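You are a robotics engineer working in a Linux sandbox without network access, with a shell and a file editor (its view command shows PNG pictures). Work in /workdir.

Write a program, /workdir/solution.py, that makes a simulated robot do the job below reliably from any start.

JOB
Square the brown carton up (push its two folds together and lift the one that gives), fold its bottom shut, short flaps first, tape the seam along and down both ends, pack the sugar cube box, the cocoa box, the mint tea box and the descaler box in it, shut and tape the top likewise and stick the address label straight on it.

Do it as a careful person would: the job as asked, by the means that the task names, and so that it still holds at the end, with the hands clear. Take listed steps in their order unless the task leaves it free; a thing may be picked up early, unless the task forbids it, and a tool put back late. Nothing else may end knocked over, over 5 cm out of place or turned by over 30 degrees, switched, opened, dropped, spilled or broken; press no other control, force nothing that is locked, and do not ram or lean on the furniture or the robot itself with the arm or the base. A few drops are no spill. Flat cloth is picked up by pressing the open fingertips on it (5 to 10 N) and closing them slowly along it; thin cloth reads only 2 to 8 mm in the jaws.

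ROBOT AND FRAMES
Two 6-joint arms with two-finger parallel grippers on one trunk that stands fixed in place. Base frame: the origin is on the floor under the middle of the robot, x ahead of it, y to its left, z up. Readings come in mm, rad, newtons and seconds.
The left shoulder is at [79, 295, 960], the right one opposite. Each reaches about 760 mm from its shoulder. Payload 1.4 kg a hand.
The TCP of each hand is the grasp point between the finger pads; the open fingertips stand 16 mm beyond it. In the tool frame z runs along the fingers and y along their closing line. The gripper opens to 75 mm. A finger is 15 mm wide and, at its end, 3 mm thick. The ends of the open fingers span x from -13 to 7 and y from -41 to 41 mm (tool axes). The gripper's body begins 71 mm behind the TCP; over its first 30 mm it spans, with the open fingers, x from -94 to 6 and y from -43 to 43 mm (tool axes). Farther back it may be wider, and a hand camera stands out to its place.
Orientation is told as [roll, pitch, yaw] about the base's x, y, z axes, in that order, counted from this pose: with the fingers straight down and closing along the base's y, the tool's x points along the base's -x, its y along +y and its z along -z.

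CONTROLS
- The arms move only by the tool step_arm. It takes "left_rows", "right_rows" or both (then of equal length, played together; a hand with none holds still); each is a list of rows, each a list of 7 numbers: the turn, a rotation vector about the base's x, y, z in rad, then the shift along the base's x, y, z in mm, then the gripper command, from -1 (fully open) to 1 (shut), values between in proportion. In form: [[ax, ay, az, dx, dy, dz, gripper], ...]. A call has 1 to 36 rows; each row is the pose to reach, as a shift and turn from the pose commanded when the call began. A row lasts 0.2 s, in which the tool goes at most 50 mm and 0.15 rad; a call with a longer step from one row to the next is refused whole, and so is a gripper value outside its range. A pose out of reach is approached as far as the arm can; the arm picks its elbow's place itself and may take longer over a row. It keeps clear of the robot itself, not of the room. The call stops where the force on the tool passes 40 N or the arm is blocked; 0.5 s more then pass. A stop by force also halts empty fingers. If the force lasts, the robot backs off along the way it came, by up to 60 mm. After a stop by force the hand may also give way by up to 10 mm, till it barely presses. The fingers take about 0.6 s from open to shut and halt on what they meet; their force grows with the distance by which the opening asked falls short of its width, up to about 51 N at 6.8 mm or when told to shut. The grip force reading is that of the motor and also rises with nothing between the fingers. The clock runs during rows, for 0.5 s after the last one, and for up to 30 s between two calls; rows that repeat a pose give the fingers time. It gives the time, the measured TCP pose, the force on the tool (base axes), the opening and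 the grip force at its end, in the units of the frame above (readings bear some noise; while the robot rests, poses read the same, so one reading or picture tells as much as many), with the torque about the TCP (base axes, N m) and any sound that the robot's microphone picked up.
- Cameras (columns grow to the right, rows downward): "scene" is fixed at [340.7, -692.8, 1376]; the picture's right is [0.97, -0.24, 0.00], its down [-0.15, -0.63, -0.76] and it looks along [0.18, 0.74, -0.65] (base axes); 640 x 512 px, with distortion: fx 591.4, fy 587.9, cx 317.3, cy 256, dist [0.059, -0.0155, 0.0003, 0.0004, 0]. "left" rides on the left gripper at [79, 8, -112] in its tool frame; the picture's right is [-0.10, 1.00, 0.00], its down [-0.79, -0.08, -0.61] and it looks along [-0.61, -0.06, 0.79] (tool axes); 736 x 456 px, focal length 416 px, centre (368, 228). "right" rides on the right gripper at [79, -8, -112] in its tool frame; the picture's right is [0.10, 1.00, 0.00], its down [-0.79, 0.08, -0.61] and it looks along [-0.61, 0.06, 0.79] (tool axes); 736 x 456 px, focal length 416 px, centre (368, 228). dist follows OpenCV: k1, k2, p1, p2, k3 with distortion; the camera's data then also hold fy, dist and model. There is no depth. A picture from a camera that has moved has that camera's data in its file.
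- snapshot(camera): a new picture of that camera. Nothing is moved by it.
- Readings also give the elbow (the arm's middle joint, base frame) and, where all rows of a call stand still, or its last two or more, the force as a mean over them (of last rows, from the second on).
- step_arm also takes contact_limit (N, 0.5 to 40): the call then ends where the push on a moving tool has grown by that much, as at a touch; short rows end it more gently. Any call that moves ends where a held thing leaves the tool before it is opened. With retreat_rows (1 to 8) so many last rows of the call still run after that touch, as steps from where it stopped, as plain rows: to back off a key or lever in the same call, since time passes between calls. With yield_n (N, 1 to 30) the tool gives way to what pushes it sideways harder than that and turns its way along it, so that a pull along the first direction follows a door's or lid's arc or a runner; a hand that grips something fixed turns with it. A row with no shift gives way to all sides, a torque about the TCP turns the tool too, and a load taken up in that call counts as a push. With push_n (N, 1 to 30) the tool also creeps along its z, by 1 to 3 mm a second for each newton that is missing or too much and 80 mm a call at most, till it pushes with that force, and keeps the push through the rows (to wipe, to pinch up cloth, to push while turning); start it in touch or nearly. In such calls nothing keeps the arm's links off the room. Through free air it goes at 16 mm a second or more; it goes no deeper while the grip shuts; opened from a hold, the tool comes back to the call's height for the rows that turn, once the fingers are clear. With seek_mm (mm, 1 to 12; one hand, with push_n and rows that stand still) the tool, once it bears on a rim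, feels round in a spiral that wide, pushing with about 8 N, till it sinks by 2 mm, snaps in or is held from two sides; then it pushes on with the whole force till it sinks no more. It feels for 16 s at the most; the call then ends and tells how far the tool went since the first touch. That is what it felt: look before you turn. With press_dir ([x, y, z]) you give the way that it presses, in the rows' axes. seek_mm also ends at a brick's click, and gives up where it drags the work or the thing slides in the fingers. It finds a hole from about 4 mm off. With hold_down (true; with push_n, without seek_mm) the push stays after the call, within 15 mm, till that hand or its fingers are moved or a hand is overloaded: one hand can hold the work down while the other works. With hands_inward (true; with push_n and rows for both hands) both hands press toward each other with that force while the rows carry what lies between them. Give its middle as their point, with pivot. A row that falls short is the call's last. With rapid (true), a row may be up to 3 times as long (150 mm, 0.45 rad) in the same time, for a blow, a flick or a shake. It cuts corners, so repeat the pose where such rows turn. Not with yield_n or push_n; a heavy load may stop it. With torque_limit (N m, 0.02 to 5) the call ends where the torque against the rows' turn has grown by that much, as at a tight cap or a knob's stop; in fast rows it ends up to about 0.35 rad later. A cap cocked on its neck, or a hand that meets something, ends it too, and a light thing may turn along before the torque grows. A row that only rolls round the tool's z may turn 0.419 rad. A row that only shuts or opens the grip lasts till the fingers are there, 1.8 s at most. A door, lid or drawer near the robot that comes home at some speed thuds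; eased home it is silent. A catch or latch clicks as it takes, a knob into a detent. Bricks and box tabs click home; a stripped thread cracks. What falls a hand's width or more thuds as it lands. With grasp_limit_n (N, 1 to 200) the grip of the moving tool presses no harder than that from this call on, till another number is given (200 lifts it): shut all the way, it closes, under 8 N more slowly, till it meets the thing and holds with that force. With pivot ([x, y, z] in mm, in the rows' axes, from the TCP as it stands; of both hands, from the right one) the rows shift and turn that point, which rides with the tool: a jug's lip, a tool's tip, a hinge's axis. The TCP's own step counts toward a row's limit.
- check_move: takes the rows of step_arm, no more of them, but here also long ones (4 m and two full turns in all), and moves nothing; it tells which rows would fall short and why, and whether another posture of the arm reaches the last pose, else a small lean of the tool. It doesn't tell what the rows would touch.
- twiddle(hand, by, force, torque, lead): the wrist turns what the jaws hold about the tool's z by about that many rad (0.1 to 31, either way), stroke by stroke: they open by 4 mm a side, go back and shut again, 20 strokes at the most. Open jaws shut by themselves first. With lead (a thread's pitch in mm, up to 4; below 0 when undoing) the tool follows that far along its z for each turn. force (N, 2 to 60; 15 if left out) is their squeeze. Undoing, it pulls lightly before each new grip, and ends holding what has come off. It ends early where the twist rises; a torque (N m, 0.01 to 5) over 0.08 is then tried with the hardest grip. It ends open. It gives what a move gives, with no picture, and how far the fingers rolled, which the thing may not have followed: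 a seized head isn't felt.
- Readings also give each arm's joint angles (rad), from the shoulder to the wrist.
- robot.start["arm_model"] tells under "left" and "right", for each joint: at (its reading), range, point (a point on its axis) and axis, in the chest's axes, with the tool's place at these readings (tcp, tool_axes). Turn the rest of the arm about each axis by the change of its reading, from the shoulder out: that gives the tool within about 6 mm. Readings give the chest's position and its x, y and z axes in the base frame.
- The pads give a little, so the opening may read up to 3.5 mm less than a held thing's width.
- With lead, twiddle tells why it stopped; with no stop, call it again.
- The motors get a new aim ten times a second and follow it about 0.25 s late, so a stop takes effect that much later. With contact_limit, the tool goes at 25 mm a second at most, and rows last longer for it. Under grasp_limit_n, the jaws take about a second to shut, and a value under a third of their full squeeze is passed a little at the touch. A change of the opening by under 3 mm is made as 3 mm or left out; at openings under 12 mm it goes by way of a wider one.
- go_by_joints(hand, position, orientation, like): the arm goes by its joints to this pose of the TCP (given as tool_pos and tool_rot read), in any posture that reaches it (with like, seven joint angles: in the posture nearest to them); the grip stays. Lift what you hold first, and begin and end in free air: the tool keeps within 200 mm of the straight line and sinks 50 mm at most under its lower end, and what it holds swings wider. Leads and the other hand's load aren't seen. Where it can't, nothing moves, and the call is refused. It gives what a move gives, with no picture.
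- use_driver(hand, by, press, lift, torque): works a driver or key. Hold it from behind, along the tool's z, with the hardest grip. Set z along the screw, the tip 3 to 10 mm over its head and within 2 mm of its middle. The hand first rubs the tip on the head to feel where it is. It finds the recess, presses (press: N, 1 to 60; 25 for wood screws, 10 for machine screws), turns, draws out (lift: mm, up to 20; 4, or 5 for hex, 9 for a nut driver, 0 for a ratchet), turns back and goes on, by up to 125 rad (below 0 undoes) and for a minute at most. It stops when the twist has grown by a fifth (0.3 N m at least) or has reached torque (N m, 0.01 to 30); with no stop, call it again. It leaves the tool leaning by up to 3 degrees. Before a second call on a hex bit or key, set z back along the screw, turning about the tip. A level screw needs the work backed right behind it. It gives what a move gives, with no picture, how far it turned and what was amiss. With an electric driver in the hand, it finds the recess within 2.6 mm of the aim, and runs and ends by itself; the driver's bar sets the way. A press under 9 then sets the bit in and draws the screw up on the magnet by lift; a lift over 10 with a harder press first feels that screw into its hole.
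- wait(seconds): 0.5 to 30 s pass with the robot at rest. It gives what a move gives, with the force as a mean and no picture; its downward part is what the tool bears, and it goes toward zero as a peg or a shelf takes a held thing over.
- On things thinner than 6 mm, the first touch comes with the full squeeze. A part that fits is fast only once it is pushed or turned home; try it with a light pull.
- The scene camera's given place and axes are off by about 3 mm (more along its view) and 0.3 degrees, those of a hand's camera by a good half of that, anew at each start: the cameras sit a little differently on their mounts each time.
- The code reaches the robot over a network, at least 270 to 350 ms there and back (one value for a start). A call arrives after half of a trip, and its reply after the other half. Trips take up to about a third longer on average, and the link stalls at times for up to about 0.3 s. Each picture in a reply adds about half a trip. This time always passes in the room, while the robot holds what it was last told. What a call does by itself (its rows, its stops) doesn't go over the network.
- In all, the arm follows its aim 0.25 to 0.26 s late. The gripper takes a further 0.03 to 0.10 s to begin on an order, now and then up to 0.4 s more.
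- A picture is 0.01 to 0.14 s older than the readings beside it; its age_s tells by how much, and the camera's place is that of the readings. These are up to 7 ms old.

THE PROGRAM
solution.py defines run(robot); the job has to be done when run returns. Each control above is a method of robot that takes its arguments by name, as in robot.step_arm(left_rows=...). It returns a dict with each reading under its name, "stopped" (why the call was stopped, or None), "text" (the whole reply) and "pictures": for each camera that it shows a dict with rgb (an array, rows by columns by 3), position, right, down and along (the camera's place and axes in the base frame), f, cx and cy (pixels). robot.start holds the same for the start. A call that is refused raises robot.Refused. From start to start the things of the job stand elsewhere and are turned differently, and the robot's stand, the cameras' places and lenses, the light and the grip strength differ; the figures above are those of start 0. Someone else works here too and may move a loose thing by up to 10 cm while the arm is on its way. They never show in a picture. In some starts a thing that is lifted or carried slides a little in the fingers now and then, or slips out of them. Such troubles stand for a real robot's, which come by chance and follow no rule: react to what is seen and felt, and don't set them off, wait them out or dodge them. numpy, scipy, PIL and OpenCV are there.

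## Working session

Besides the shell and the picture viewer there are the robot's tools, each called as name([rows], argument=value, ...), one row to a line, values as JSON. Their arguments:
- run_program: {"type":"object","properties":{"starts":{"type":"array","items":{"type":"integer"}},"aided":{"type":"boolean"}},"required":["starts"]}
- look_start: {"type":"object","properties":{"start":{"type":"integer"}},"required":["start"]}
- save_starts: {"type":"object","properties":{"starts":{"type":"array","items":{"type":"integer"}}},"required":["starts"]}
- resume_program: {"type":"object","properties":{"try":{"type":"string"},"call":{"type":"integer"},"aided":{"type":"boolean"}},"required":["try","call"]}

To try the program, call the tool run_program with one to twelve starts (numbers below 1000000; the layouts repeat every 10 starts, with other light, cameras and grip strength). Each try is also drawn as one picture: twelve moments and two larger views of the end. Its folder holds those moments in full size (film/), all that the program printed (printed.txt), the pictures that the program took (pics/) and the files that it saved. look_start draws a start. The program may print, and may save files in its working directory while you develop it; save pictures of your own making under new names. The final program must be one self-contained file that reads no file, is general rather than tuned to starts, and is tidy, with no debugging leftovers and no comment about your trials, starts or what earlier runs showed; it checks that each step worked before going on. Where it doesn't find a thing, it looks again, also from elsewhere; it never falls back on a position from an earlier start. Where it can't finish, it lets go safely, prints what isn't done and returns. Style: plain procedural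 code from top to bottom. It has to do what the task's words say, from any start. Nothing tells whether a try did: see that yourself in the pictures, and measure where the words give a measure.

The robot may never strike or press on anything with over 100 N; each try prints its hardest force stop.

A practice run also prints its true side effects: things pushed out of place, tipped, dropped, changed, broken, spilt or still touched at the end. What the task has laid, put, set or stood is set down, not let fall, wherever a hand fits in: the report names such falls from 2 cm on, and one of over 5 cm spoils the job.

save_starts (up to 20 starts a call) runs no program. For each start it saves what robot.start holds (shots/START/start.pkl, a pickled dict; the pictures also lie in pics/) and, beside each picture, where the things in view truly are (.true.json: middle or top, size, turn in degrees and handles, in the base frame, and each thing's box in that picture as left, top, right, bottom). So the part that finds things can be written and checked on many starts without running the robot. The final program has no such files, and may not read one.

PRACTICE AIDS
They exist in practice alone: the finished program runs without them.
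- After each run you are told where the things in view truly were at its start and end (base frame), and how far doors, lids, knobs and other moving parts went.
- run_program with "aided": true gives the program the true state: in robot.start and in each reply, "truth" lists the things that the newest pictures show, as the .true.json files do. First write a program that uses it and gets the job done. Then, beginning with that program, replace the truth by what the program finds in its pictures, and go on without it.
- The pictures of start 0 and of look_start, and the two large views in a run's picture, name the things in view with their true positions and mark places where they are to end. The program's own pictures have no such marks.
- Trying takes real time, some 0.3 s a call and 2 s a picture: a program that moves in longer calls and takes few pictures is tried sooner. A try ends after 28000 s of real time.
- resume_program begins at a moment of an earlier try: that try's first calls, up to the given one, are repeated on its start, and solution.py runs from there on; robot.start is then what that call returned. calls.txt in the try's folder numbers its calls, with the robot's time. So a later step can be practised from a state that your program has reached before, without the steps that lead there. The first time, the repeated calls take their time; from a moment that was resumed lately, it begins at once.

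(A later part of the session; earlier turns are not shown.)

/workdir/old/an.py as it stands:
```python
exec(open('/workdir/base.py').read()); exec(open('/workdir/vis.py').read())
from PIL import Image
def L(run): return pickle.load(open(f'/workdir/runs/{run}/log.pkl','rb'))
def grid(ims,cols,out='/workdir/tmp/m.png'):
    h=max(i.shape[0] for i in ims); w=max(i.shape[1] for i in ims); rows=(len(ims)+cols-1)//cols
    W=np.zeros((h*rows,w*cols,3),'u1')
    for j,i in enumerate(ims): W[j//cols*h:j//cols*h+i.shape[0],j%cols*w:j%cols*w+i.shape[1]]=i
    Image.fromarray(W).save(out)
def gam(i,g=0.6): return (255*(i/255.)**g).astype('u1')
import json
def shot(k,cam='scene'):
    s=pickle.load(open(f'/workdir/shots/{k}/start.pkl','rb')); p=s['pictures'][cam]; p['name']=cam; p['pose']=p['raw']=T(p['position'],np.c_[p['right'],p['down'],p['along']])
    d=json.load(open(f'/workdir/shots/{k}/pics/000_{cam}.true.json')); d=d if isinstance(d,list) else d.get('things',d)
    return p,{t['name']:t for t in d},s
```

run_program(starts=[90,91,92,93,94,95,96,97,98,99], aided=true)

```text
start 90: the program ran to its end; ended at 291 s after 138 calls; force stops 0; side effects: none; picture: runs/154_start90/film.png
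truly, at the start (base frame, mm): sugar cube box middle [401.0, 209.0, 768.0], turned -18.0 degrees; brown carton inside top [461.0, -46.0, 828.0], turned -106.0 degrees; cocoa box middle [410.0, 299.0, 770.0], turned -9.0 degrees; mint tea box middle [548.0, 166.0, 770.0], turned -7.0 degrees; descaler box middle [545.0, 283.0, 765.0], turned -19.0 degrees; address label middle [659.0, 215.0, 825.0], turned -108.0 degrees; brown carton back bottom flap middle [376.0, -177.0, 761.0], turned to 0.0 degrees (shut 90.0, open 0.0); brown carton front bottom flap middle [418.0, -33.0, 752.0], turned to 0.0 degrees (shut 90.0, open 0.0); brown carton left bottom flap middle [431.0, -6.0, 758.0], turned to 0.0 degrees (shut 90.0, open 0.0); brown carton right bottom flap middle [372.0, -207.0, 754.0], turned to -0.0 degrees (shut 90.0, open 0.0); brown carton back wall middle [462.0, -202.0, 761.0], turned to 178.0 degrees (shut 90.0, open 0.0); brown carton left wall middle [512.0, -29.0, 758.0], turned to 2.0 degrees (shut 90.0, open 0.0); brown carton right wall middle [453.0, -231.0, 754.0], turned to 2.0 degrees (shut 90.0, open 0.0); label feeder middle [684.0, 207.0, 787.0], turned -108.0 degrees; brown carton back top flap middle [547.0, -227.0, 761.0], turned to 0.0 degrees (shut 90.0, open 0.0); brown carton left top flap middle [594.0, -53.0, 758.0], turned to 0.0 degrees (shut 90.0, open 0.0)
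truly, at the end (base frame, mm): brown carton middle [504.0, -58.0, 752.0], turned -106.0 degrees; sugar cube box middle [401.0, 209.0, 768.0], turned -18.0 degrees; brown carton inside top [461.0, -46.0, 828.0], turned -106.0 degrees; cocoa box middle [410.0, 299.0, 770.0], turned -9.0 degrees; mint tea box middle [548.0, 166.0, 770.0], turned -7.0 degrees; descaler box middle [545.0, 283.0, 765.0], turned -19.0 degrees; address label middle [659.0, 215.0, 825.0], turned -108.0 degrees; teal t-shirt middle [488.0, 542.0, 799.0], its own corners (two of the hem, then the upper outer ends) [[495.0, 450.0, 758.0], [470.0, 553.0, 757.0], [612.0, 462.0, 767.0], [428.0, 475.0, 756.0]], the middle of its top edge [519.0, 651.0, 759.0], 12% lying open; kit crate middle [510.0, 551.0, 792.0], turned 0.0 degrees
truly, parts that move: brown carton back bottom flap turns from 90 (shut) to 0 (open) degrees: 0 at the start, 0 to 0 on the way, 0 at the end; brown carton front bottom flap turns from 90 (shut) to 0 (open) degrees: 0 at the start, 0 to 0 on the way, 0 at the end; brown carton left bottom flap turns from 90 (shut) to 0 (open) degrees: 0 at the start, 0 to 0 on the way, 0 at the end; brown carton right bottom flap turns from 90 (shut) to 0 (open) degrees: -0 at the start, -0 to -0 on the way, -0 at the end; brown carton back wall turns from 90 (shut) to 0 (open) degrees: 178 at the start, 178 to 178 on the way, 178 at the end; brown carton left wall turns from 90 (shut) to 0 (open) degrees: 2 at the start, 2 to 2 on the way, 2 at the end; brown carton right wall turns from 90 (shut) to 0 (open) degrees: 2 at the start, 2 to 2 on the way, 2 at the end; brown carton back top flap turns from 90 (shut) to 0 (open) degrees: 0 at the start, 0 to 0 on the way, 0 at the end
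Could not calibrate: the carton is not to be seen.
Could not calibrate: the carton is not to be seen.
Could not calibrate: the carton is not to be seen.
Could not calibrate: the carton is not to be seen.
Could not calibrate: the carton is not to be seen.

start 91: the program ran to its end; ended at 947 s after 338 calls; force stops 0; side effects: none; picture: runs/154_start91/film.png
truly, at the start (base frame, mm): sugar cube box middle [404.0, 217.0, 768.0], turned -25.0 degrees; brown carton inside top [485.0, 19.0, 828.0], turned -111.0 degrees; cocoa box middle [395.0, 318.0, 770.0], turned 11.0 degrees; mint tea box middle [541.0, 225.0, 770.0], turned 28.0 degrees; descaler box middle [549.0, 333.0, 765.0], turned -4.0 degrees; address label middle [646.0, 282.0, 825.0], turned -89.0 degrees; brown carton back bottom flap middle [390.0, -106.0, 761.0], turned to 0.0 degrees (shut 90.0, open 0.0); brown carton right bottom flap middle [383.0, -135.0, 754.0], turned to -0.0 degrees (shut 90.0, open 0.0); brown carton front bottom flap middle [443.0, 34.0, 752.0], turned to 0.0 degrees (shut 90.0, open 0.0); brown carton left bottom flap middle [458.0, 61.0, 758.0], turned to 0.0 degrees (shut 90.0, open 0.0); brown carton back wall middle [473.0, -137.0, 761.0], turned to 178.0 degrees (shut 90.0, open 0.0); brown carton right wall middle [463.0, -166.0, 754.0], turned to 2.0 degrees (shut 90.0, open 0.0); brown carton left wall middle [537.0, 31.0, 758.0], turned to 2.0 degrees (shut 90.0, open 0.0); label feeder middle [672.0, 283.0, 787.0], turned -89.0 degrees; brown carton back top flap middle [556.0, -169.0, 761.0], turned to 0.0 degrees (shut 90.0, open 0.0); brown carton right top flap middle [542.0, -196.0, 754.0], turned to -0.0 degrees (shut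 90.0, open 0.0)
truly, at the end (base frame, mm): brown carton middle [456.0, -163.0, 876.0], turned -30.0 degrees; sugar cube box middle [404.0, 217.0, 768.0], turned -25.0 degrees; brown carton inside top [494.0, -97.0, 921.0], turned -30.0 degrees; cocoa box middle [395.0, 318.0, 770.0], turned 11.0 degrees; mint tea box middle [541.0, 225.0, 770.0], turned 28.0 degrees; descaler box middle [549.0, 333.0, 765.0], turned -4.0 degrees; address label middle [646.0, 282.0, 825.0], turned -89.0 degrees; teal t-shirt middle [488.0, 592.0, 799.0], its own corners (two of the hem, then the upper outer ends) [[495.0, 500.0, 758.0], [470.0, 603.0, 757.0], [612.0, 512.0, 767.0], [428.0, 525.0, 756.0]], the middle of its top edge [519.0, 701.0, 759.0], 12% lying open; kit crate middle [510.0, 601.0, 792.0], turned 0.0 degrees; red tape gun middle [532.0, -380.0, 779.0], turned 50.0 degrees
truly, parts that move: brown carton back bottom flap turns from 90 (shut) to 0 (open) degrees: 0 at the start, 0 to 90.5 on the way, 90.5 at the end; brown carton right bottom flap turns from 90 (shut) to 0 (open) degrees: -0 at the start, -0 to 161.1 on the way, 97.9 at the end; brown carton front bottom flap turns from 90 (shut) to 0 (open) degrees: 0 at the start, -0.2 to 90.5 on the way, 90.4 at the end; brown carton left bottom flap turns from 90 (shut) to 0 (open) degrees: 0 at the start, 0 to 163.3 on the way, 99.2 at the end; brown carton back wall turns from 90 (shut) to 0 (open) degrees: 178 at the start, 45 to 178 on the way, 92.6 at the end; brown carton right wall turns from 90 (shut) to 0 (open) degrees: 2 at the start, 2 to 135 on the way, 87.4 at the end; brown carton left wall turns from 90 (shut) to 0 (open) degrees: 2 at the start, 2 to 135 on the way, 87.4 at the end; brown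 carton back top flap turns from 90 (shut) to 0 (open) degrees: 0 at the start, 0 to 0.9 on the way, 0.8 at the end
Could not turn the bottom up: the carton is not where it was.
Could not lay the carton down: a pose is out of reach of the right arm.
Could not lay the carton down: a pose is out of reach of the right arm.
Could not lay the carton down: a pose is out of reach of the right arm.
Could not lay the carton down: a pose is out of reach of the right arm.
Could not lay the carton down: a pose is out of reach of the right arm.

start 92: the program ran to its end; ended at 1698 s after 644 calls; force stops 0; side effects: none; picture: runs/154_start92/film.png
truly, at the start (base frame, mm): brown carton middle [455.0, 44.0, 752.0], turned -90.0 degrees; sugar cube box middle [360.0, 244.0, 768.0], turned 0.0 degrees; brown carton inside top [410.0, 44.0, 828.0], turned -90.0 degrees; cocoa box middle [360.0, 344.0, 770.0], turned 0.0 degrees; mint tea box middle [485.0, 244.0, 770.0], turned 0.0 degrees; descaler box middle [485.0, 344.0, 765.0], turned 0.0 degrees; address label middle [614.0, 269.0, 825.0], turned -90.0 degrees; brown carton front bottom flap middle [366.0, 44.0, 752.0], turned to 0.0 degrees (shut 90.0, open 0.0); brown carton left bottom flap middle [370.0, 74.0, 758.0], turned to 0.0 degrees (shut 90.0, open 0.0); brown carton back bottom flap middle [366.0, -106.0, 761.0], turned to 0.0 degrees (shut 90.0, open 0.0); brown carton right bottom flap middle [370.0, -136.0, 754.0], turned to -0.0 degrees (shut 90.0, open 0.0); brown carton left wall middle [455.0, 74.0, 758.0], turned to 2.0 degrees (shut 90.0, open 0.0); brown carton back wall middle [455.0, -106.0, 761.0], turned to 178.0 degrees (shut 90.0, open 0.0); brown carton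 right wall middle [455.0, -136.0, 754.0], turned to 2.0 degrees (shut 90.0, open 0.0); teal t-shirt middle [438.0, 592.0, 799.0], its own corners (two of the hem, then the upper outer ends) [[445.0, 500.0, 758.0], [420.0, 603.0, 757.0], [562.0, 512.0, 767.0], [378.0, 525.0, 756.0]], the middle of its top edge [469.0, 701.0, 759.0], 12% lying open; brown carton left top flap middle [540.0, 74.0, 758.0], turned to 0.0 degrees (shut 90.0, open 0.0)
truly, at the end (base frame, mm): brown carton middle [569.0, -53.0, 802.0], turned -39.0 degrees; address label middle [497.0, -139.0, 855.0], turned -128.0 degrees; teal t-shirt middle [438.0, 592.0, 799.0], its own corners (two of the hem, then the upper outer ends) [[445.0, 500.0, 758.0], [420.0, 603.0, 757.0], [562.0, 512.0, 767.0], [378.0, 525.0, 756.0]], the middle of its top edge [469.0, 701.0, 759.0], 12% lying open; kit crate middle [460.0, 601.0, 792.0], turned 0.0 degrees
truly, parts that move: brown carton front bottom flap turns from 90 (shut) to 0 (open) degrees: 0 at the start, -0.9 to 90.6 on the way, 90 at the end; brown carton left bottom flap turns from 90 (shut) to 0 (open) degrees: 0 at the start, 0 to 164.6 on the way, 89.7 at the end; brown carton back bottom flap turns from 90 (shut) to 0 (open) degrees: 0 at the start, 0 to 90.6 on the way, 90 at the end; brown carton right bottom flap turns from 90 (shut) to 0 (open) degrees: -0 at the start, -0 to 164.4 on the way, 89.7 at the end; brown carton left wall turns from 90 (shut) to 0 (open) degrees: 2 at the start, 2 to 135 on the way, 89.2 at the end; brown carton back wall turns from 90 (shut) to 0 (open) degrees: 178 at the start, 45 to 178 on the way, 90.8 at the end; brown carton right wall turns from 90 (shut) to 0 (open) degrees: 2 at the start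, 2 to 135 on the way, 89.2 at the end; brown carton left top flap turns from 90 (shut) to 0 (open) degrees: 0 at the start, -72.5 to 132.1 on the way, 89.8 at the end
Could not pack the descaler box: the descaler box is not where it was.

start 93: the program ran to its end; ended at 1825 s after 680 calls; force stops 0; side effects: none; picture: runs/154_start93/film.png
truly, at the start (base frame, mm): brown carton middle [481.0, -40.0, 752.0], turned -99.0 degrees; sugar cube box middle [356.0, 161.0, 768.0], turned -14.0 degrees; brown carton inside top [437.0, -33.0, 828.0], turned -99.0 degrees; cocoa box middle [366.0, 269.0, 770.0], turned -18.0 degrees; mint tea box middle [470.0, 143.0, 770.0], turned -1.0 degrees; descaler box middle [480.0, 221.0, 765.0], turned 7.0 degrees; address label middle [599.0, 174.0, 825.0], turned -95.0 degrees; brown carton front bottom flap middle [393.0, -27.0, 752.0], turned to 0.0 degrees (shut 90.0, open 0.0); brown carton left bottom flap middle [401.0, 3.0, 758.0], turned to 0.0 degrees (shut 90.0, open 0.0); brown carton back bottom flap middle [370.0, -175.0, 761.0], turned to 0.0 degrees (shut 90.0, open 0.0); brown carton right bottom flap middle [370.0, -205.0, 754.0], turned to -0.0 degrees (shut 90.0, open 0.0); brown carton left wall middle [485.0, -10.0, 758.0], turned to 2.0 degrees (shut 90.0, open 0.0); brown carton back wall middle [458.0, -188.0, 761.0], turned to 178.0 degrees (shut 90.0, open 0.0); brown carton right wall middle [454.0, -218.0, 754.0], turned to 2.0 degrees (shut 90.0, open 0.0); teal t-shirt middle [438.0, 492.0, 799.0], its own corners (two of the hem, then the upper outer ends) [[445.0, 400.0, 758.0], [420.0, 503.0, 757.0], [561.0, 412.0, 767.0], [378.0, 425.0, 756.0]], the middle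 of its top edge [469.0, 601.0, 759.0], 12% lying open; brown carton left top flap middle [569.0, -23.0, 758.0], turned to 0.0 degrees (shut 90.0, open 0.0)
truly, at the end (base frame, mm): brown carton middle [532.0, -44.0, 802.0], turned -44.0 degrees; address label middle [455.0, -129.0, 855.0], turned -134.0 degrees; teal t-shirt middle [438.0, 492.0, 799.0], its own corners (two of the hem, then the upper outer ends) [[445.0, 400.0, 758.0], [420.0, 503.0, 757.0], [561.0, 412.0, 767.0], [378.0, 425.0, 756.0]], the middle of its top edge [469.0, 601.0, 759.0], 12% lying open; kit crate middle [460.0, 501.0, 792.0], turned 0.0 degrees; red tape gun middle [475.0, -426.0, 779.0], turned 5.0 degrees; brown carton back wall middle [426.0, -156.0, 802.0], turned to 90.7 degrees (shut 90.0, open 0.0); brown carton back top flap middle [452.0, -128.0, 853.0], turned to 90.0 degrees (shut 90.0, open 0.0)
truly, parts that move: brown carton front bottom flap turns from 90 (shut) to 0 (open) degrees: 0 at the start, -2.3 to 90.5 on the way, 90 at the end; brown carton left bottom flap turns from 90 (shut) to 0 (open) degrees: 0 at the start, 0 to 163.5 on the way, 89.7 at the end; brown carton back bottom flap turns from 90 (shut) to 0 (open) degrees: 0 at the start, -1.7 to 90.6 on the way, 90 at the end; brown carton right bottom flap turns from 90 (shut) to 0 (open) degrees: -0 at the start, -0 to 165.8 on the way, 89.7 at the end; brown carton left wall turns from 90 (shut) to 0 (open) degrees: 2 at the start, 2 to 135 on the way, 89.3 at the end; brown carton back wall turns from 90 (shut) to 0 (open) degrees: 178 at the start, 45 to 178 on the way, 90.7 at the end; brown carton right wall turns from 90 (shut) to 0 (open) degrees: 2 at the start, 2 to 135 on the way, 89.3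 at the end; brown carton left top flap turns from 90 (shut) to 0 (open) degrees: 0 at the start, -114.1 to 132.1 on the way, 89.8 at the end

start 94: the program ran to its end; ended at 1790 s after 646 calls; force stops 0; side effects: none; picture: runs/154_start94/film.png
truly, at the start (base frame, mm): brown carton middle [405.0, -56.0, 752.0], turned -90.0 degrees; sugar cube box middle [310.0, 144.0, 768.0], turned 0.0 degrees; brown carton inside top [360.0, -56.0, 828.0], turned -90.0 degrees; cocoa box middle [310.0, 244.0, 770.0], turned 0.0 degrees; mint tea box middle [435.0, 144.0, 770.0], turned 0.0 degrees; descaler box middle [435.0, 244.0, 765.0], turned 0.0 degrees; address label middle [564.0, 169.0, 825.0], turned -90.0 degrees; brown carton left bottom flap middle [320.0, -26.0, 758.0], turned to 0.0 degrees (shut 90.0, open 0.0); brown carton front bottom flap middle [316.0, -56.0, 752.0], turned to 0.0 degrees (shut 90.0, open 0.0); brown carton left wall middle [405.0, -26.0, 758.0], turned to 2.0 degrees (shut 90.0, open 0.0); brown carton back bottom flap middle [316.0, -206.0, 761.0], turned to 0.0 degrees (shut 90.0, open 0.0); brown carton right bottom flap middle [320.0, -236.0, 754.0], turned to -0.0 degrees (shut 90.0, open 0.0); brown carton back wall middle [405.0, -206.0, 761.0], turned to 178.0 degrees (shut 90.0, open 0.0); brown carton right wall middle [405.0, -236.0, 754.0], turned to 2.0 degrees (shut 90.0, open 0.0); brown carton left top flap middle [490.0, -26.0, 758.0], turned to 0.0 degrees (shut 90.0, open 0.0); brown carton front top flap middle [494.0, -56.0, 752.0], turned to 0.0 degrees (shut 90.0, open 0.0)
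truly, at the end (base frame, mm): brown carton middle [543.0, -62.0, 802.0], turned -44.0 degrees; address label middle [469.0, -140.0, 855.0], turned -134.0 degrees; teal t-shirt middle [388.0, 492.0, 799.0], its own corners (two of the hem, then the upper outer ends) [[395.0, 400.0, 758.0], [370.0, 503.0, 757.0], [511.0, 412.0, 767.0], [328.0, 425.0, 756.0]], the middle of its top edge [419.0, 601.0, 759.0], 12% lying open; kit crate middle [410.0, 501.0, 792.0], turned 0.0 degrees; red tape gun middle [433.0, -431.0, 779.0], turned -1.0 degrees
truly, parts that move: brown carton left bottom flap turns from 90 (shut) to 0 (open) degrees: 0 at the start, 0 to 165.2 on the way, 89.7 at the end; brown carton front bottom flap turns from 90 (shut) to 0 (open) degrees: 0 at the start, -1.6 to 90.6 on the way, 90 at the end; brown carton left wall turns from 90 (shut) to 0 (open) degrees: 2 at the start, 2 to 135 on the way, 89.2 at the end; brown carton back bottom flap turns from 90 (shut) to 0 (open) degrees: 0 at the start, 0 to 90.6 on the way, 90 at the end; brown carton right bottom flap turns from 90 (shut) to 0 (open) degrees: -0 at the start, -0 to 166 on the way, 89.7 at the end; brown carton back wall turns from 90 (shut) to 0 (open) degrees: 178 at the start, 45 to 178 on the way, 90.8 at the end; brown carton right wall turns from 90 (shut) to 0 (open) degrees: 2 at the start, 2 to 135 on the way, 89.2 at the end; brown carton left top flap turns from 90 (shut) to 0 (open) degrees: 0 at the start, -119.9 to 132.1 on the way, 89.8 at the end

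start 95: the program ran to its end; ended at 2359 s after 890 calls; force stops 0; side effects: none; picture: runs/154_start95/film.png
truly, at the start (base frame, mm): brown carton middle [508.0, -119.0, 752.0], turned -74.0 degrees; sugar cube box middle [424.0, 153.0, 768.0], turned 20.0 degrees; brown carton inside top [465.0, -131.0, 828.0], turned -74.0 degrees; cocoa box middle [412.0, 259.0, 770.0], turned -13.0 degrees; mint tea box middle [537.0, 156.0, 770.0], turned -15.0 degrees; descaler box middle [534.0, 264.0, 765.0], turned -2.0 degrees; address label middle [668.0, 182.0, 825.0], turned -69.0 degrees; brown carton left bottom flap middle [418.0, -113.0, 758.0], turned to 0.0 degrees (shut 90.0, open 0.0); brown carton front bottom flap middle [423.0, -143.0, 752.0], turned to 0.0 degrees (shut 90.0, open 0.0); teal t-shirt middle [488.0, 492.0, 799.0], its own corners (two of the hem, then the upper outer ends) [[495.0, 400.0, 758.0], [470.0, 503.0, 757.0], [611.0, 412.0, 767.0], [428.0, 425.0, 756.0]], the middle of its top edge [519.0, 601.0, 759.0], 12% lying open; brown carton left wall middle [500.0, -90.0, 758.0], turned to 2.0 degrees (shut 90.0, open 0.0); kit crate middle [510.0, 501.0, 792.0], turned 0.0 degrees; brown carton back bottom flap middle [464.0, -287.0, 761.0], turned to 0.0 degrees (shut 90.0, open 0.0); brown carton right bottom flap middle [477.0, -315.0, 754.0], turned to -0.0 degrees (shut 90.0, open 0.0); brown carton left top flap middle [582.0, -66.0, 758.0], turned to 0.0 degrees (shut 90.0, open 0.0); brown carton back wall middle [550.0, -263.0, 761.0], turned to 178.0 degrees (shut 90.0, open 0.0)
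truly, at the end (base frame, mm): address label middle [493.0, -141.0, 855.0], turned -129.0 degrees; teal t-shirt middle [488.0, 492.0, 799.0], its own corners (two of the hem, then the upper outer ends) [[495.0, 400.0, 758.0], [470.0, 503.0, 757.0], [611.0, 412.0, 767.0], [428.0, 425.0, 756.0]], the middle of its top edge [519.0, 601.0, 759.0], 12% lying open; kit crate middle [510.0, 501.0, 792.0], turned 0.0 degrees
truly, parts that move: brown carton left bottom flap turns from 90 (shut) to 0 (open) degrees: 0 at the start, 0 to 163.5 on the way, 89.7 at the end; brown carton front bottom flap turns from 90 (shut) to 0 (open) degrees: 0 at the start, -1.9 to 90.6 on the way, 89.9 at the end; brown carton left wall turns from 90 (shut) to 0 (open) degrees: 2 at the start, 2 to 135 on the way, 89.1 at the end; brown carton back bottom flap turns from 90 (shut) to 0 (open) degrees: 0 at the start, 0 to 90.6 on the way, 90 at the end; brown carton right bottom flap turns from 90 (shut) to 0 (open) degrees: -0 at the start, -0 to 165.4 on the way, 89.7 at the end; brown carton left top flap turns from 90 (shut) to 0 (open) degrees: 0 at the start, -116.8 to 132.1 on the way, 89.8 at the end; brown carton back wall turns from 90 (shut) to 0 (open) degrees: 178 at the start, 45 to 178 on the way, 90.9 at the end; brown carton right wall turns from 90 (shut) to 0 (open) degrees: 2 at the start, 2 to 135 on the way, 89.1 at the end
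Could not tape the seam: the tape does not go down the far end.
Could not tape the seam: a move was cut short (stopped in row 1 (right hand): the held thing left the tool; the commanded pose is now the measured one).
Could not pack the mint tea box: the mint tea box is not where it was.

start 96: the program ran to its end; ended at 1920 s after 751 calls; force stops 0; side effects: none; picture: runs/154_start96/film.png
truly, at the start (base frame, mm): brown carton middle [404.0, -16.0, 752.0], turned -71.0 degrees; sugar cube box middle [374.0, 192.0, 768.0], turned -26.0 degrees; brown carton inside top [362.0, -31.0, 828.0], turned -71.0 degrees; cocoa box middle [349.0, 291.0, 770.0], turned 20.0 degrees; mint tea box middle [482.0, 179.0, 770.0], turned -5.0 degrees; descaler box middle [480.0, 288.0, 765.0], turned -7.0 degrees; address label middle [618.0, 214.0, 825.0], turned -84.0 degrees; brown carton left bottom flap middle [314.0, -16.0, 758.0], turned to 0.0 degrees (shut 90.0, open 0.0); brown carton front bottom flap middle [320.0, -46.0, 752.0], turned to 0.0 degrees (shut 90.0, open 0.0); brown carton left wall middle [394.0, 12.0, 758.0], turned to 2.0 degrees (shut 90.0, open 0.0); brown carton back bottom flap middle [370.0, -187.0, 761.0], turned to 0.0 degrees (shut 90.0, open 0.0); brown carton right bottom flap middle [384.0, -214.0, 754.0], turned to -0.0 degrees (shut 90.0, open 0.0); brown carton back wall middle [454.0, -157.0, 761.0], turned to 178.0 degrees (shut 90.0, open 0.0); brown carton left top flap middle [474.0, 41.0, 758.0], turned to 0.0 degrees (shut 90.0, open 0.0); brown carton front top flap middle [488.0, 13.0, 752.0], turned to 0.0 degrees (shut 90.0, open 0.0); brown carton right wall middle [464.0, -186.0, 754.0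], turned to 2.0 degrees (shut 90.0, open 0.0)
truly, at the end (base frame, mm): brown carton middle [566.0, -52.0, 802.0], turned -42.0 degrees; address label middle [492.0, -136.0, 855.0], turned -131.0 degrees; teal t-shirt middle [438.0, 542.0, 799.0], its own corners (two of the hem, then the upper outer ends) [[445.0, 450.0, 758.0], [420.0, 553.0, 757.0], [562.0, 462.0, 767.0], [378.0, 475.0, 756.0]], the middle of its top edge [469.0, 651.0, 759.0], 12% lying open; kit crate middle [460.0, 551.0, 792.0], turned 0.0 degrees; red tape gun middle [471.0, -391.0, 779.0], turned 0.0 degrees
truly, parts that move: brown carton left bottom flap turns from 90 (shut) to 0 (open) degrees: 0 at the start, 0 to 164.6 on the way, 89.7 at the end; brown carton front bottom flap turns from 90 (shut) to 0 (open) degrees: 0 at the start, -0.2 to 90.7 on the way, 90 at the end; brown carton left wall turns from 90 (shut) to 0 (open) degrees: 2 at the start, 2 to 135 on the way, 89 at the end; brown carton back bottom flap turns from 90 (shut) to 0 (open) degrees: 0 at the start, 0 to 90.7 on the way, 90 at the end; brown carton right bottom flap turns from 90 (shut) to 0 (open) degrees: -0 at the start, -0 to 100.8 on the way, 89.7 at the end; brown carton back wall turns from 90 (shut) to 0 (open) degrees: 178 at the start, 45 to 178 on the way, 91 at the end; brown carton left top flap turns from 90 (shut) to 0 (open) degrees: 0 at the start, -120.2 to 132.1 on the way, 89.8 at the end; brown carton front top flap turns from 90 (shut) to 0 (open) degrees: 0 at the start, -0.2 to 90.3 on the way, 90.1 at the end
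Could not pack the sugar cube box: a move was cut short (stopped in row 1 (left hand): the held thing left the tool; the commanded pose is now the measured one).
Could not pack the sugar cube box: the sugar cube box is not where it was.

start 97: the program ran to its end; ended at 1930 s after 718 calls; force stops 0; side effects: none; picture: runs/154_start97/film.png
truly, at the start (base frame, mm): sugar cube box middle [405.0, 127.0, 768.0], turned 2.0 degrees; brown carton inside top [484.0, -26.0, 828.0], turned -98.0 degrees; cocoa box middle [400.0, 220.0, 770.0], turned -14.0 degrees; mint tea box middle [521.0, 132.0, 770.0], turned -21.0 degrees; descaler box middle [526.0, 240.0, 765.0], turned 16.0 degrees; address label middle [688.0, 152.0, 825.0], turned -100.0 degrees; brown carton back bottom flap middle [419.0, -168.0, 761.0], turned to 0.0 degrees (shut 90.0, open 0.0); brown carton front bottom flap middle [440.0, -20.0, 752.0], turned to 0.0 degrees (shut 90.0, open 0.0); brown carton right bottom flap middle [418.0, -199.0, 754.0], turned to -0.0 degrees (shut 90.0, open 0.0); brown carton left bottom flap middle [448.0, 9.0, 758.0], turned to 0.0 degrees (shut 90.0, open 0.0); brown carton back wall middle [507.0, -181.0, 761.0], turned to 178.0 degrees (shut 90.0, open 0.0); brown carton right wall middle [502.0, -211.0, 754.0], turned to 2.0 degrees (shut 90.0, open 0.0); brown carton left wall middle [532.0, -3.0, 758.0], turned to 2.0 degrees (shut 90.0, open 0.0); teal t-shirt middle [487.0, 493.0, 799.0], its own corners (two of the hem, then the upper outer ends) [[495.0, 400.0, 758.0], [469.0, 503.0, 757.0], [611.0, 412.0, 767.0], [428.0, 425.0, 756.0]], the middle of its top edge [519.0, 601.0, 759.0], 12% lying open; kit crate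 middle [510.0, 501.0, 792.0], turned 0.0 degrees; brown carton back top flap middle [594.0, -194.0, 761.0], turned to 0.0 degrees (shut 90.0, open 0.0)
truly, at the end (base frame, mm): brown carton middle [576.0, -18.0, 802.0], turned -39.0 degrees; address label middle [511.0, -104.0, 855.0], turned -128.0 degrees; teal t-shirt middle [487.0, 493.0, 799.0], its own corners (two of the hem, then the upper outer ends) [[495.0, 400.0, 758.0], [469.0, 503.0, 757.0], [611.0, 412.0, 767.0], [428.0, 425.0, 756.0]], the middle of its top edge [519.0, 601.0, 759.0], 12% lying open; kit crate middle [510.0, 501.0, 792.0], turned 0.0 degrees
truly, parts that move: brown carton back bottom flap turns from 90 (shut) to 0 (open) degrees: 0 at the start, 0 to 90.5 on the way, 90 at the end; brown carton front bottom flap turns from 90 (shut) to 0 (open) degrees: 0 at the start, -0.1 to 90.5 on the way, 90 at the end; brown carton right bottom flap turns from 90 (shut) to 0 (open) degrees: -0 at the start, -0 to 161.4 on the way, 89.7 at the end; brown carton left bottom flap turns from 90 (shut) to 0 (open) degrees: 0 at the start, 0 to 162.6 on the way, 89.7 at the end; brown carton back wall turns from 90 (shut) to 0 (open) degrees: 178 at the start, 45 to 178 on the way, 90.8 at the end; brown carton right wall turns from 90 (shut) to 0 (open) degrees: 2 at the start, 2 to 135 on the way, 89.2 at the end; brown carton left wall turns from 90 (shut) to 0 (open) degrees: 2 at the start, 2 to 135 on the way, 89.2 at the end; brown carton back top flap turns from 90 (shut) to 0 (open) degrees: 0 at the start, -1.9 to 90.3 on the way, 90 at the end
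Could not tape the seam: the tape gun has slid in the fingers.
Could not tape the seam: a pose is out of reach of the right arm.

start 98: the program ran to its end; ended at 1733 s after 644 calls; force stops 0; side effects: none; picture: runs/154_start98/film.png
truly, at the start (base frame, mm): brown carton middle [417.0, -5.0, 752.0], turned -76.0 degrees; sugar cube box middle [326.0, 263.0, 768.0], turned -11.0 degrees; brown carton inside top [374.0, -16.0, 828.0], turned -76.0 degrees; cocoa box middle [288.0, 351.0, 770.0], turned 13.0 degrees; mint tea box middle [460.0, 238.0, 770.0], turned 13.0 degrees; descaler box middle [415.0, 369.0, 765.0], turned -14.0 degrees; address label middle [554.0, 250.0, 825.0], turned -87.0 degrees; brown carton left bottom flap middle [327.0, 3.0, 758.0], turned to 0.0 degrees (shut 90.0, open 0.0); brown carton front bottom flap middle [331.0, -27.0, 752.0], turned to 0.0 degrees (shut 90.0, open 0.0); brown carton left wall middle [410.0, 24.0, 758.0], turned to 2.0 degrees (shut 90.0, open 0.0); brown carton back bottom flap middle [368.0, -172.0, 761.0], turned to 0.0 degrees (shut 90.0, open 0.0); brown carton right bottom flap middle [379.0, -200.0, 754.0], turned to -0.0 degrees (shut 90.0, open 0.0); brown carton back wall middle [454.0, -150.0, 761.0], turned to 178.0 degrees (shut 90.0, open 0.0); brown carton left top flap middle [492.0, 45.0, 758.0], turned to 0.0 degrees (shut 90.0, open 0.0); label feeder middle [580.0, 251.0, 787.0], turned -87.0 degrees; brown carton front top flap middle [503.0, 17.0, 752.0], turned to 0.0 degrees (shut 90.0, open 0.0)
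truly, at the end (base frame, mm): brown carton middle [555.0, -37.0, 802.0], turned -38.0 degrees; address label middle [489.0, -128.0, 856.0], turned -128.0 degrees; teal t-shirt middle [388.0, 592.0, 799.0], its own corners (two of the hem, then the upper outer ends) [[395.0, 500.0, 758.0], [370.0, 603.0, 757.0], [512.0, 512.0, 767.0], [328.0, 525.0, 756.0]], the middle of its top edge [419.0, 701.0, 759.0], 12% lying open; kit crate middle [410.0, 601.0, 792.0], turned 0.0 degrees; red tape gun middle [434.0, -355.0, 779.0], turned -2.0 degrees
truly, parts that move: brown carton left bottom flap turns from 90 (shut) to 0 (open) degrees: 0 at the start, 0 to 163.8 on the way, 89.7 at the end; brown carton front bottom flap turns from 90 (shut) to 0 (open) degrees: 0 at the start, -1.1 to 90.6 on the way, 90 at the end; brown carton left wall turns from 90 (shut) to 0 (open) degrees: 2 at the start, 2 to 135 on the way, 89.2 at the end; brown carton back bottom flap turns from 90 (shut) to 0 (open) degrees: 0 at the start, 0 to 90.6 on the way, 90 at the end; brown carton right bottom flap turns from 90 (shut) to 0 (open) degrees: -0 at the start, -0 to 165.4 on the way, 89.7 at the end; brown carton back wall turns from 90 (shut) to 0 (open) degrees: 178 at the start, 45 to 178 on the way, 90.8 at the end; brown carton left top flap turns from 90 (shut) to 0 (open) degrees: 0 at the start, -120.5 to 132.1 on the way, 89.8 at the end; brown carton front top flap turns from 90 (shut) to 0 (open) degrees: 0 at the start, -1.1 to 90.3 on the way, 90.1 at the end

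start 99: the program ran to its end; ended at 1752 s after 655 calls; force stops 0; side effects: none; picture: runs/154_start99/film.png
truly, at the start (base frame, mm): brown carton middle [457.0, -44.0, 752.0], turned -97.0 degrees; sugar cube box middle [348.0, 178.0, 768.0], turned -21.0 degrees; brown carton inside top [412.0, -38.0, 828.0], turned -97.0 degrees; cocoa box middle [351.0, 279.0, 770.0], turned 5.0 degrees; mint tea box middle [507.0, 197.0, 770.0], turned -14.0 degrees; descaler box middle [509.0, 302.0, 765.0], turned 36.0 degrees; address label middle [631.0, 237.0, 825.0], turned -85.0 degrees; brown carton front bottom flap middle [368.0, -32.0, 752.0], turned to 0.0 degrees (shut 90.0, open 0.0); brown carton left bottom flap middle [376.0, -3.0, 758.0], turned to 0.0 degrees (shut 90.0, open 0.0); brown carton back bottom flap middle [349.0, -181.0, 761.0], turned to 0.0 degrees (shut 90.0, open 0.0); brown carton right bottom flap middle [349.0, -211.0, 754.0], turned to -0.0 degrees (shut 90.0, open 0.0); brown carton left wall middle [460.0, -14.0, 758.0], turned to 2.0 degrees (shut 90.0, open 0.0); brown carton back wall middle [437.0, -192.0, 761.0], turned to 178.0 degrees (shut 90.0, open 0.0); brown carton right wall middle [433.0, -222.0, 754.0], turned to 2.0 degrees (shut 90.0, open 0.0); teal t-shirt middle [437.0, 543.0, 799.0], its own corners (two of the hem, then the upper outer ends) [[445.0, 450.0, 758.0], [419.0, 553.0, 757.0], [561.0, 462.0, 767.0], [378.0, 475.0, 756.0]], the middle of its top edge [469.0, 651.0, 759.0], 12% lying open; label feeder middle [657.0, 239.0, 787.0], turned -85.0 degrees
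truly, at the end (base frame, mm): brown carton middle [548.0, -48.0, 802.0], turned -38.0 degrees; address label middle [479.0, -141.0, 855.0], turned -128.0 degrees; teal t-shirt middle [437.0, 543.0, 799.0], its own corners (two of the hem, then the upper outer ends) [[445.0, 450.0, 758.0], [419.0, 553.0, 757.0], [561.0, 462.0, 767.0], [378.0, 475.0, 756.0]], the middle of its top edge [469.0, 651.0, 759.0], 12% lying open; kit crate middle [460.0, 551.0, 792.0], turned 0.0 degrees; red tape gun middle [447.0, -398.0, 779.0], turned -3.0 degrees
truly, parts that move: brown carton front bottom flap turns from 90 (shut) to 0 (open) degrees: 0 at the start, -1 to 90.6 on the way, 90 at the end; brown carton left bottom flap turns from 90 (shut) to 0 (open) degrees: 0 at the start, 0 to 162.5 on the way, 89.7 at the end; brown carton back bottom flap turns from 90 (shut) to 0 (open) degrees: 0 at the start, -0.4 to 90.6 on the way, 90 at the end; brown carton right bottom flap turns from 90 (shut) to 0 (open) degrees: -0 at the start, -0 to 165.4 on the way, 89.7 at the end; brown carton left wall turns from 90 (shut) to 0 (open) degrees: 2 at the start, 2 to 135 on the way, 89.1 at the end; brown carton back wall turns from 90 (shut) to 0 (open) degrees: 178 at the start, 45 to 178 on the way, 90.9 at the end; brown carton right wall turns from 90 (shut) to 0 (open) degrees: 2 at the start, 2 to 135 on the way, 89.1 at the end; brown carton back top flap turns from 90 (shut) to 0 (open) degrees: 0 at the start, -0.7 to 90.3 on the way, 90 at the end
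Could not pack the mint tea box: the mint tea box does not go down into the carton.
```

```bash
cd /workdir; ls runs | tail -12; ls runs/154_start90 runs/154_start90/pics | head -40; grep -v fold_lean runs/154_start90/dbg.txt | head -30; cat runs/154_start90/printed.txt | head -20
```

```text
153_start88
153_start89
154_start90
154_start91
154_start92
154_start93
154_start94
154_start95
154_start96
154_start97
154_start98
154_start99
runs/154_start90:
calls.txt
dbg.txt
film
film.png
log.pkl
pics
printed.txt
solution.py

runs/154_start90/pics:
000_left.json
000_left.png
000_right.json
000_right.png
000_scene.json
000_scene.png
001_scene.json
001_scene.png
005_scene.json
005_scene.png
006_scene.json
006_scene.png
007_scene.json
007_scene.png
010_left.json
010_left.png
012_left.json
012_left.png
015_left.json
015_left.png
017_left.json
017_left.png
020_left.json
020_left.png
022_left.json
022_left.png
026_right.json
026_right.png
029_right.json
== 0 calibrate 1s 15:31:49
#2 t=3 L [ 239.4  524.5 1007.3] e=[ 2.   0.9 -0.8] F=[2.7 2.3 1.6] w=75.0; 
#3 t=8 R [ 105.1 -582.1 1008.1] e=[-3.7 -0.9  0. ] F=[ 0.  -2.8  0.8] w=75.0; 
  carton ['scene'] [ 17.9 -19.3] [-16.7  -0.5] seen 1.00 agree 0.47 doubt 0.2 cover 77683
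  carton ['scene'] [ 17.8 -19.2] [-16.8  -0.5] seen 1.00 agree 0.47 doubt 0.3 cover 77649
#7 t=15 L [ 332.9   22.3 1014. ] e=[-5.6 -2.8 -0.8] F=[-2.   2.1 -2.8] w=75.0; 
  carton ['scene', 'left'] [ 20.4 -20. ] [-16.4  -0.5] seen 0.89 agree 0.34 doubt 0.2 cover 67517
#9 t=19 L [ 266.9  -26.2 1049.7] e=[-2.2 -1.1 -0.5] F=[-2.8  6.1 -4.8] w=75.0; 
  carton ['scene', 'left'] [30.8  6.3] [-14.4  -5.7] seen 0.89 agree 0.31 doubt 0.2 cover 65610
#11 t=23 L [ 400.9  184.3 1069.9] e=[ 1.2  1.3 -1.3] F=[ 2.1 -0.5  0.6] w=75.0; 
  carton ['scene', 'left'] [ 17.3 -19.1] [-16.7  -5.7] seen 0.93 agree 0.27 doubt 0.2 cover 62669
#13 t=27 L [ 234.1  126.2 1051.8] e=[-1.7 -0.4  1.6] F=[ 2.4 -1.3  3.3] w=75.0; 
  carton ['scene', 'left'] [ 20.5 -20.1] [-16.5  -5.7] seen 0.84 agree 0.37 doubt 0.2 cover 61709
#15 t=31 L [ 203.4   81.3 1073.2] e=[-3.7 -2.3  2.1] F=[ 1.1  0.3 -1.1] w=75.0; 
  carton ['scene', 'left'] [ 19.  -19.3] [-15.9  -0.5] seen 0.92 agree 0.30 doubt 0.3 cover 64823
#17 t=34 L [ 280.1  155.  1072.4] e=[1.  0.7 1.2] F=[-1.1 -0.3 -0. ] w=75.0; 
  carton ['scene', 'left'] [ 20.3 -20. ] [-16.4  -5.7] seen 0.96 agree 0.33 doubt 0.2 cover 63944
#19 t=39 L [ 233.4  525.4 1008.1] e=[-4.2  2.   0. ] F=[-1.6 -3.2 -2.2] w=75.0; 
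#20 t=43 R [ 340.8 -161.5 1039.3] e=[ 1.   5.4 -0.2] F=[-3.4 -1.2 -2. ] w=75.0; 
  carton ['scene', 'right'] [ 17.9 -21.7] [-17.    1.3] seen 0.83 agree 0.50 doubt 0.2 cover 69860
#22 t=47 R [ 328.8 -263.8 1051.8] e=[2.7 2.5 1.6] F=[3.2 1.1 3. ] w=75.0; 
  carton ['scene', 'right'] [ 17.4 -18.3] [-16.4  -5.7] seen 0.84 agree 0.26 doubt 0.2 cover 68808
#24 t=51 R [ 225.4  -98.7 1068.6] e=[ 0.1 -0.8 -2.6] F=[ 1.8 -0.5 -0.5] w=75.0; 
  carton ['scene', 'right'] [ 15.5 -24.9] [-16.7   3.2] seen 0.87 agree 0.43 doubt 0.2 cover 63481
#26 t=55 R [ 224.5 -163.6 1050.9] e=[ 0.8 -0.3  0.7] F=[1.3 1.1 3.1] w=75.0; 
  carton ['scene', 'right'] [ 15.9 -24.1] [-16.7   3.1] seen 0.81 agree 0.50 doubt 0.2 cover 65662
#28 t=59 R [ 266.  -182.9 1071.4] e=[-0.6  0.9  0.3] F=[ 0.6  1.1 -0.6] w=75.0; 
  carton ['scene', 'right'] [ 17.4 -20.3] [-16.8  -5.7] seen 0.79 agree 0.40 doubt 0.2 cover 57656
#30 t=65 R [ 106.5 -583.2 1008.8] e=[-2.3 -1.9  0.7] F=[-0.9  4.7 -4.8] w=75.0; 
TROUBLE the carton is not to be seen [('calibrate', 693)]
Could not calibrate: the carton is not to be seen.
Could not calibrate: the carton is not to be seen.
Could not calibrate: the carton is not to be seen.
Could not calibrate: the carton is not to be seen.
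Could not calibrate: the carton is not to be seen.
```

```bash
cd /workdir; grep -n "^def " sight.py; cat an.py; cat brief.sh
```

```text
16:def appearance(name):
21:def solids(name):
29:def carton(frame,skew,flaps):
36:def centre(c): return np.array([75*np.cos(c.skew),0,CARD+75*np.sin(c.skew)])
37:def panels(c):
48:def middle(c=None):
52:def placed(M,c=None):
55:def lying(c): return abs(c.frame[2,1])<0.5
56:def upper_flaps(c):
60:def folded(flaps,angle,c=None):
63:def flat(frame): return carton(frame,rad(2.2),np.zeros(8))
71:def mount(h):
75:def camera_pose(p,errors=None):
78:def project(p,points):
83:def depth(p,points): return ap(inv(p['pose']),points)[...,2]
84:def lookup(image,pixels):
88:def paint(p,parts,balls=()):
97:def arm_shadow(p,h,q):
105:def snap(name):
113:def balanced(p,blur): return cv2.GaussianBlur(p['rgb'].astype('f4'),(0,0),blur)*G.gains[p['name']].astype('f4')
114:def coloured(p,colour):
120:def share(p,colour,parts):
123:def outline(p,parts,step):
136:def between(parts,i,j,t):
138:def search(pictures,colour,shape,span,step,turns):
155:def edges(contrast,pixels,normals,radius):
163:def refine(pictures,colour,shape,start,spread,radii):
184:def doubt(fit):
187:def without(p,parts): return dict(p,open=p['open']&(cv2.dilate(paint(p,parts),np.ones((5,5),'u1'))==0))
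188:def behind_things(p,place,spared='carton'):
192:def locate(name,pictures,guess,span,turn):
205:def hidden(p,points,slabs):
212:def rims(slabs):
216:def flap_support(p,c,flap,turns):
226:def fit_carton(pictures,c,span,rigid=False):
256:def looking(h,target,heading,elevation,distance,row=110,roll=0.):
261:def overlook(h,target,distance,aside=0.,elevation=1.15):
270:def glances(h,target,distance):
275:def find(name,scene=None):
285:def spot(name,h):
289:def inspect(name,h,point,distance):
298:def see_carton(*states,span=130,retreat=True):
312:def confirm_carton():
319:def choose_parking(p):
324:def survey():
333:def balance(p,c):
341:def aloft(h,q):
345:def calibration_views(h,p,count):
365:def resect(p,radii):
372:def adjust(sightings):
383:def calibrate():
for f in ('core','sight','steps','main','dev'): exec(compile(open(f'/workdir/{f}.py').read(),f,'exec'))
import json
DEV.truth={}
from PIL import Image
def log(*a):
    if VERB: print(*a)
VERB=True
def fresh():
    G.__dict__.update(errors={'left':np.zeros(18),'right':np.zeros(18),'scene':np.zeros(6)},gains={},things={},carton=None,load={h:np.zeros((0,4)) for h in SIDE},sizes={n:np.array(b[1],float) for n,b in BOXES.items()})
def shot(k,cam='scene'):
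    s=pickle.load(open(f'/workdir/shots/{k}/start.pkl','rb')); fresh(); G.last=s
    G.robot=SimpleNamespace(snapshot=lambda camera: s); p=snap(cam)
    d=json.load(open(f'/workdir/shots/{k}/pics/000_{cam}.true.json')); d=d if isinstance(d,list) else d.get('things',d)
    return p,{t['name']:t for t in d},s
def L(run): return pickle.load(open(f'/workdir/runs/{run}/log.pkl','rb'))
def grid(ims,cols,out='/workdir/tmp/m.png'):
    h=max(i.shape[0] for i in ims); w=max(i.shape[1] for i in ims); rows=(len(ims)+cols-1)//cols
    W=np.zeros((h*rows,w*cols,3),'u1')
    for j,i in enumerate(ims): W[j//cols*h:j//cols*h+i.shape[0],j%cols*w:j%cols*w+i.shape[1]]=i
    Image.fromarray(W).save(out)
def gam(i,g=0.6): return (255*(i/255.)**g).astype('u1')
def draw(p,parts,img=None,col=(0,255,0)):
    if img is None: img=gam(p['rgb']); img[~p['open']]=img[~p['open']]//2+np.array([60,0,60],'u1')
    i,j,t,n=outline(p,parts,4)
    for u in project(p,between(parts,i,j,t)): cv2.circle(img,(u*4).astype(int).clip(-9999,9999).tolist(),3,col,-1,cv2.LINE_AA,2)
    return img
def small(i,f): return cv2.resize(i,None,fx=f,fy=f,interpolation=cv2.INTER_AREA)
def restore(e):
    vars(G).update(pickle.loads(e['G'])); p=dict(e['p']); n=p['rgb'].shape[:2]; p['open']=np.unpackbits(e['open'])[:n[0]*n[1]].reshape(n)>0; DEV.truth=e['truth']
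    if not hasattr(G,'drawings'): G.drawings=np.zeros((512,640),bool)
    return p
def plot(curves,size=(440,260)):
    img=np.full((size[1],size[0],3),255,'u1'); X=np.degrees(np.arange(-1.6,2.3,0.03))
    def at(x,y): return np.c_[(np.asarray(x)+95)/230*size[0],size[1]-(np.asarray(y)+100)/340*size[1]].astype('i4')
    for a in(-90,-45,0,45,90): cv2.polylines(img,[at([a,a],[-100,240])],0,(200,200,200))
    for y in(0,100): cv2.polylines(img,[at([-95,135],[y,y])],0,(200,200,200))
    for j,col in enumerate([(255,0,0),(0,160,0),(0,0,255),(0,0,0)]): cv2.polylines(img,[at(X,curves[j])],0,col)
    return img
# the log without calls and plain ratings
D=${2:-$(ls -dt runs/*/ | head -1)}; echo $D
grep -v -e '^#.*; $' -e 'best of rated 1.00' -e '^SAVED' -e '^  locate' -e '^  adjust' -e 'lack 0$' -e '^  errors' $D/dbg.txt | tr -s ' ' | cut -c1-${1:-200}
```

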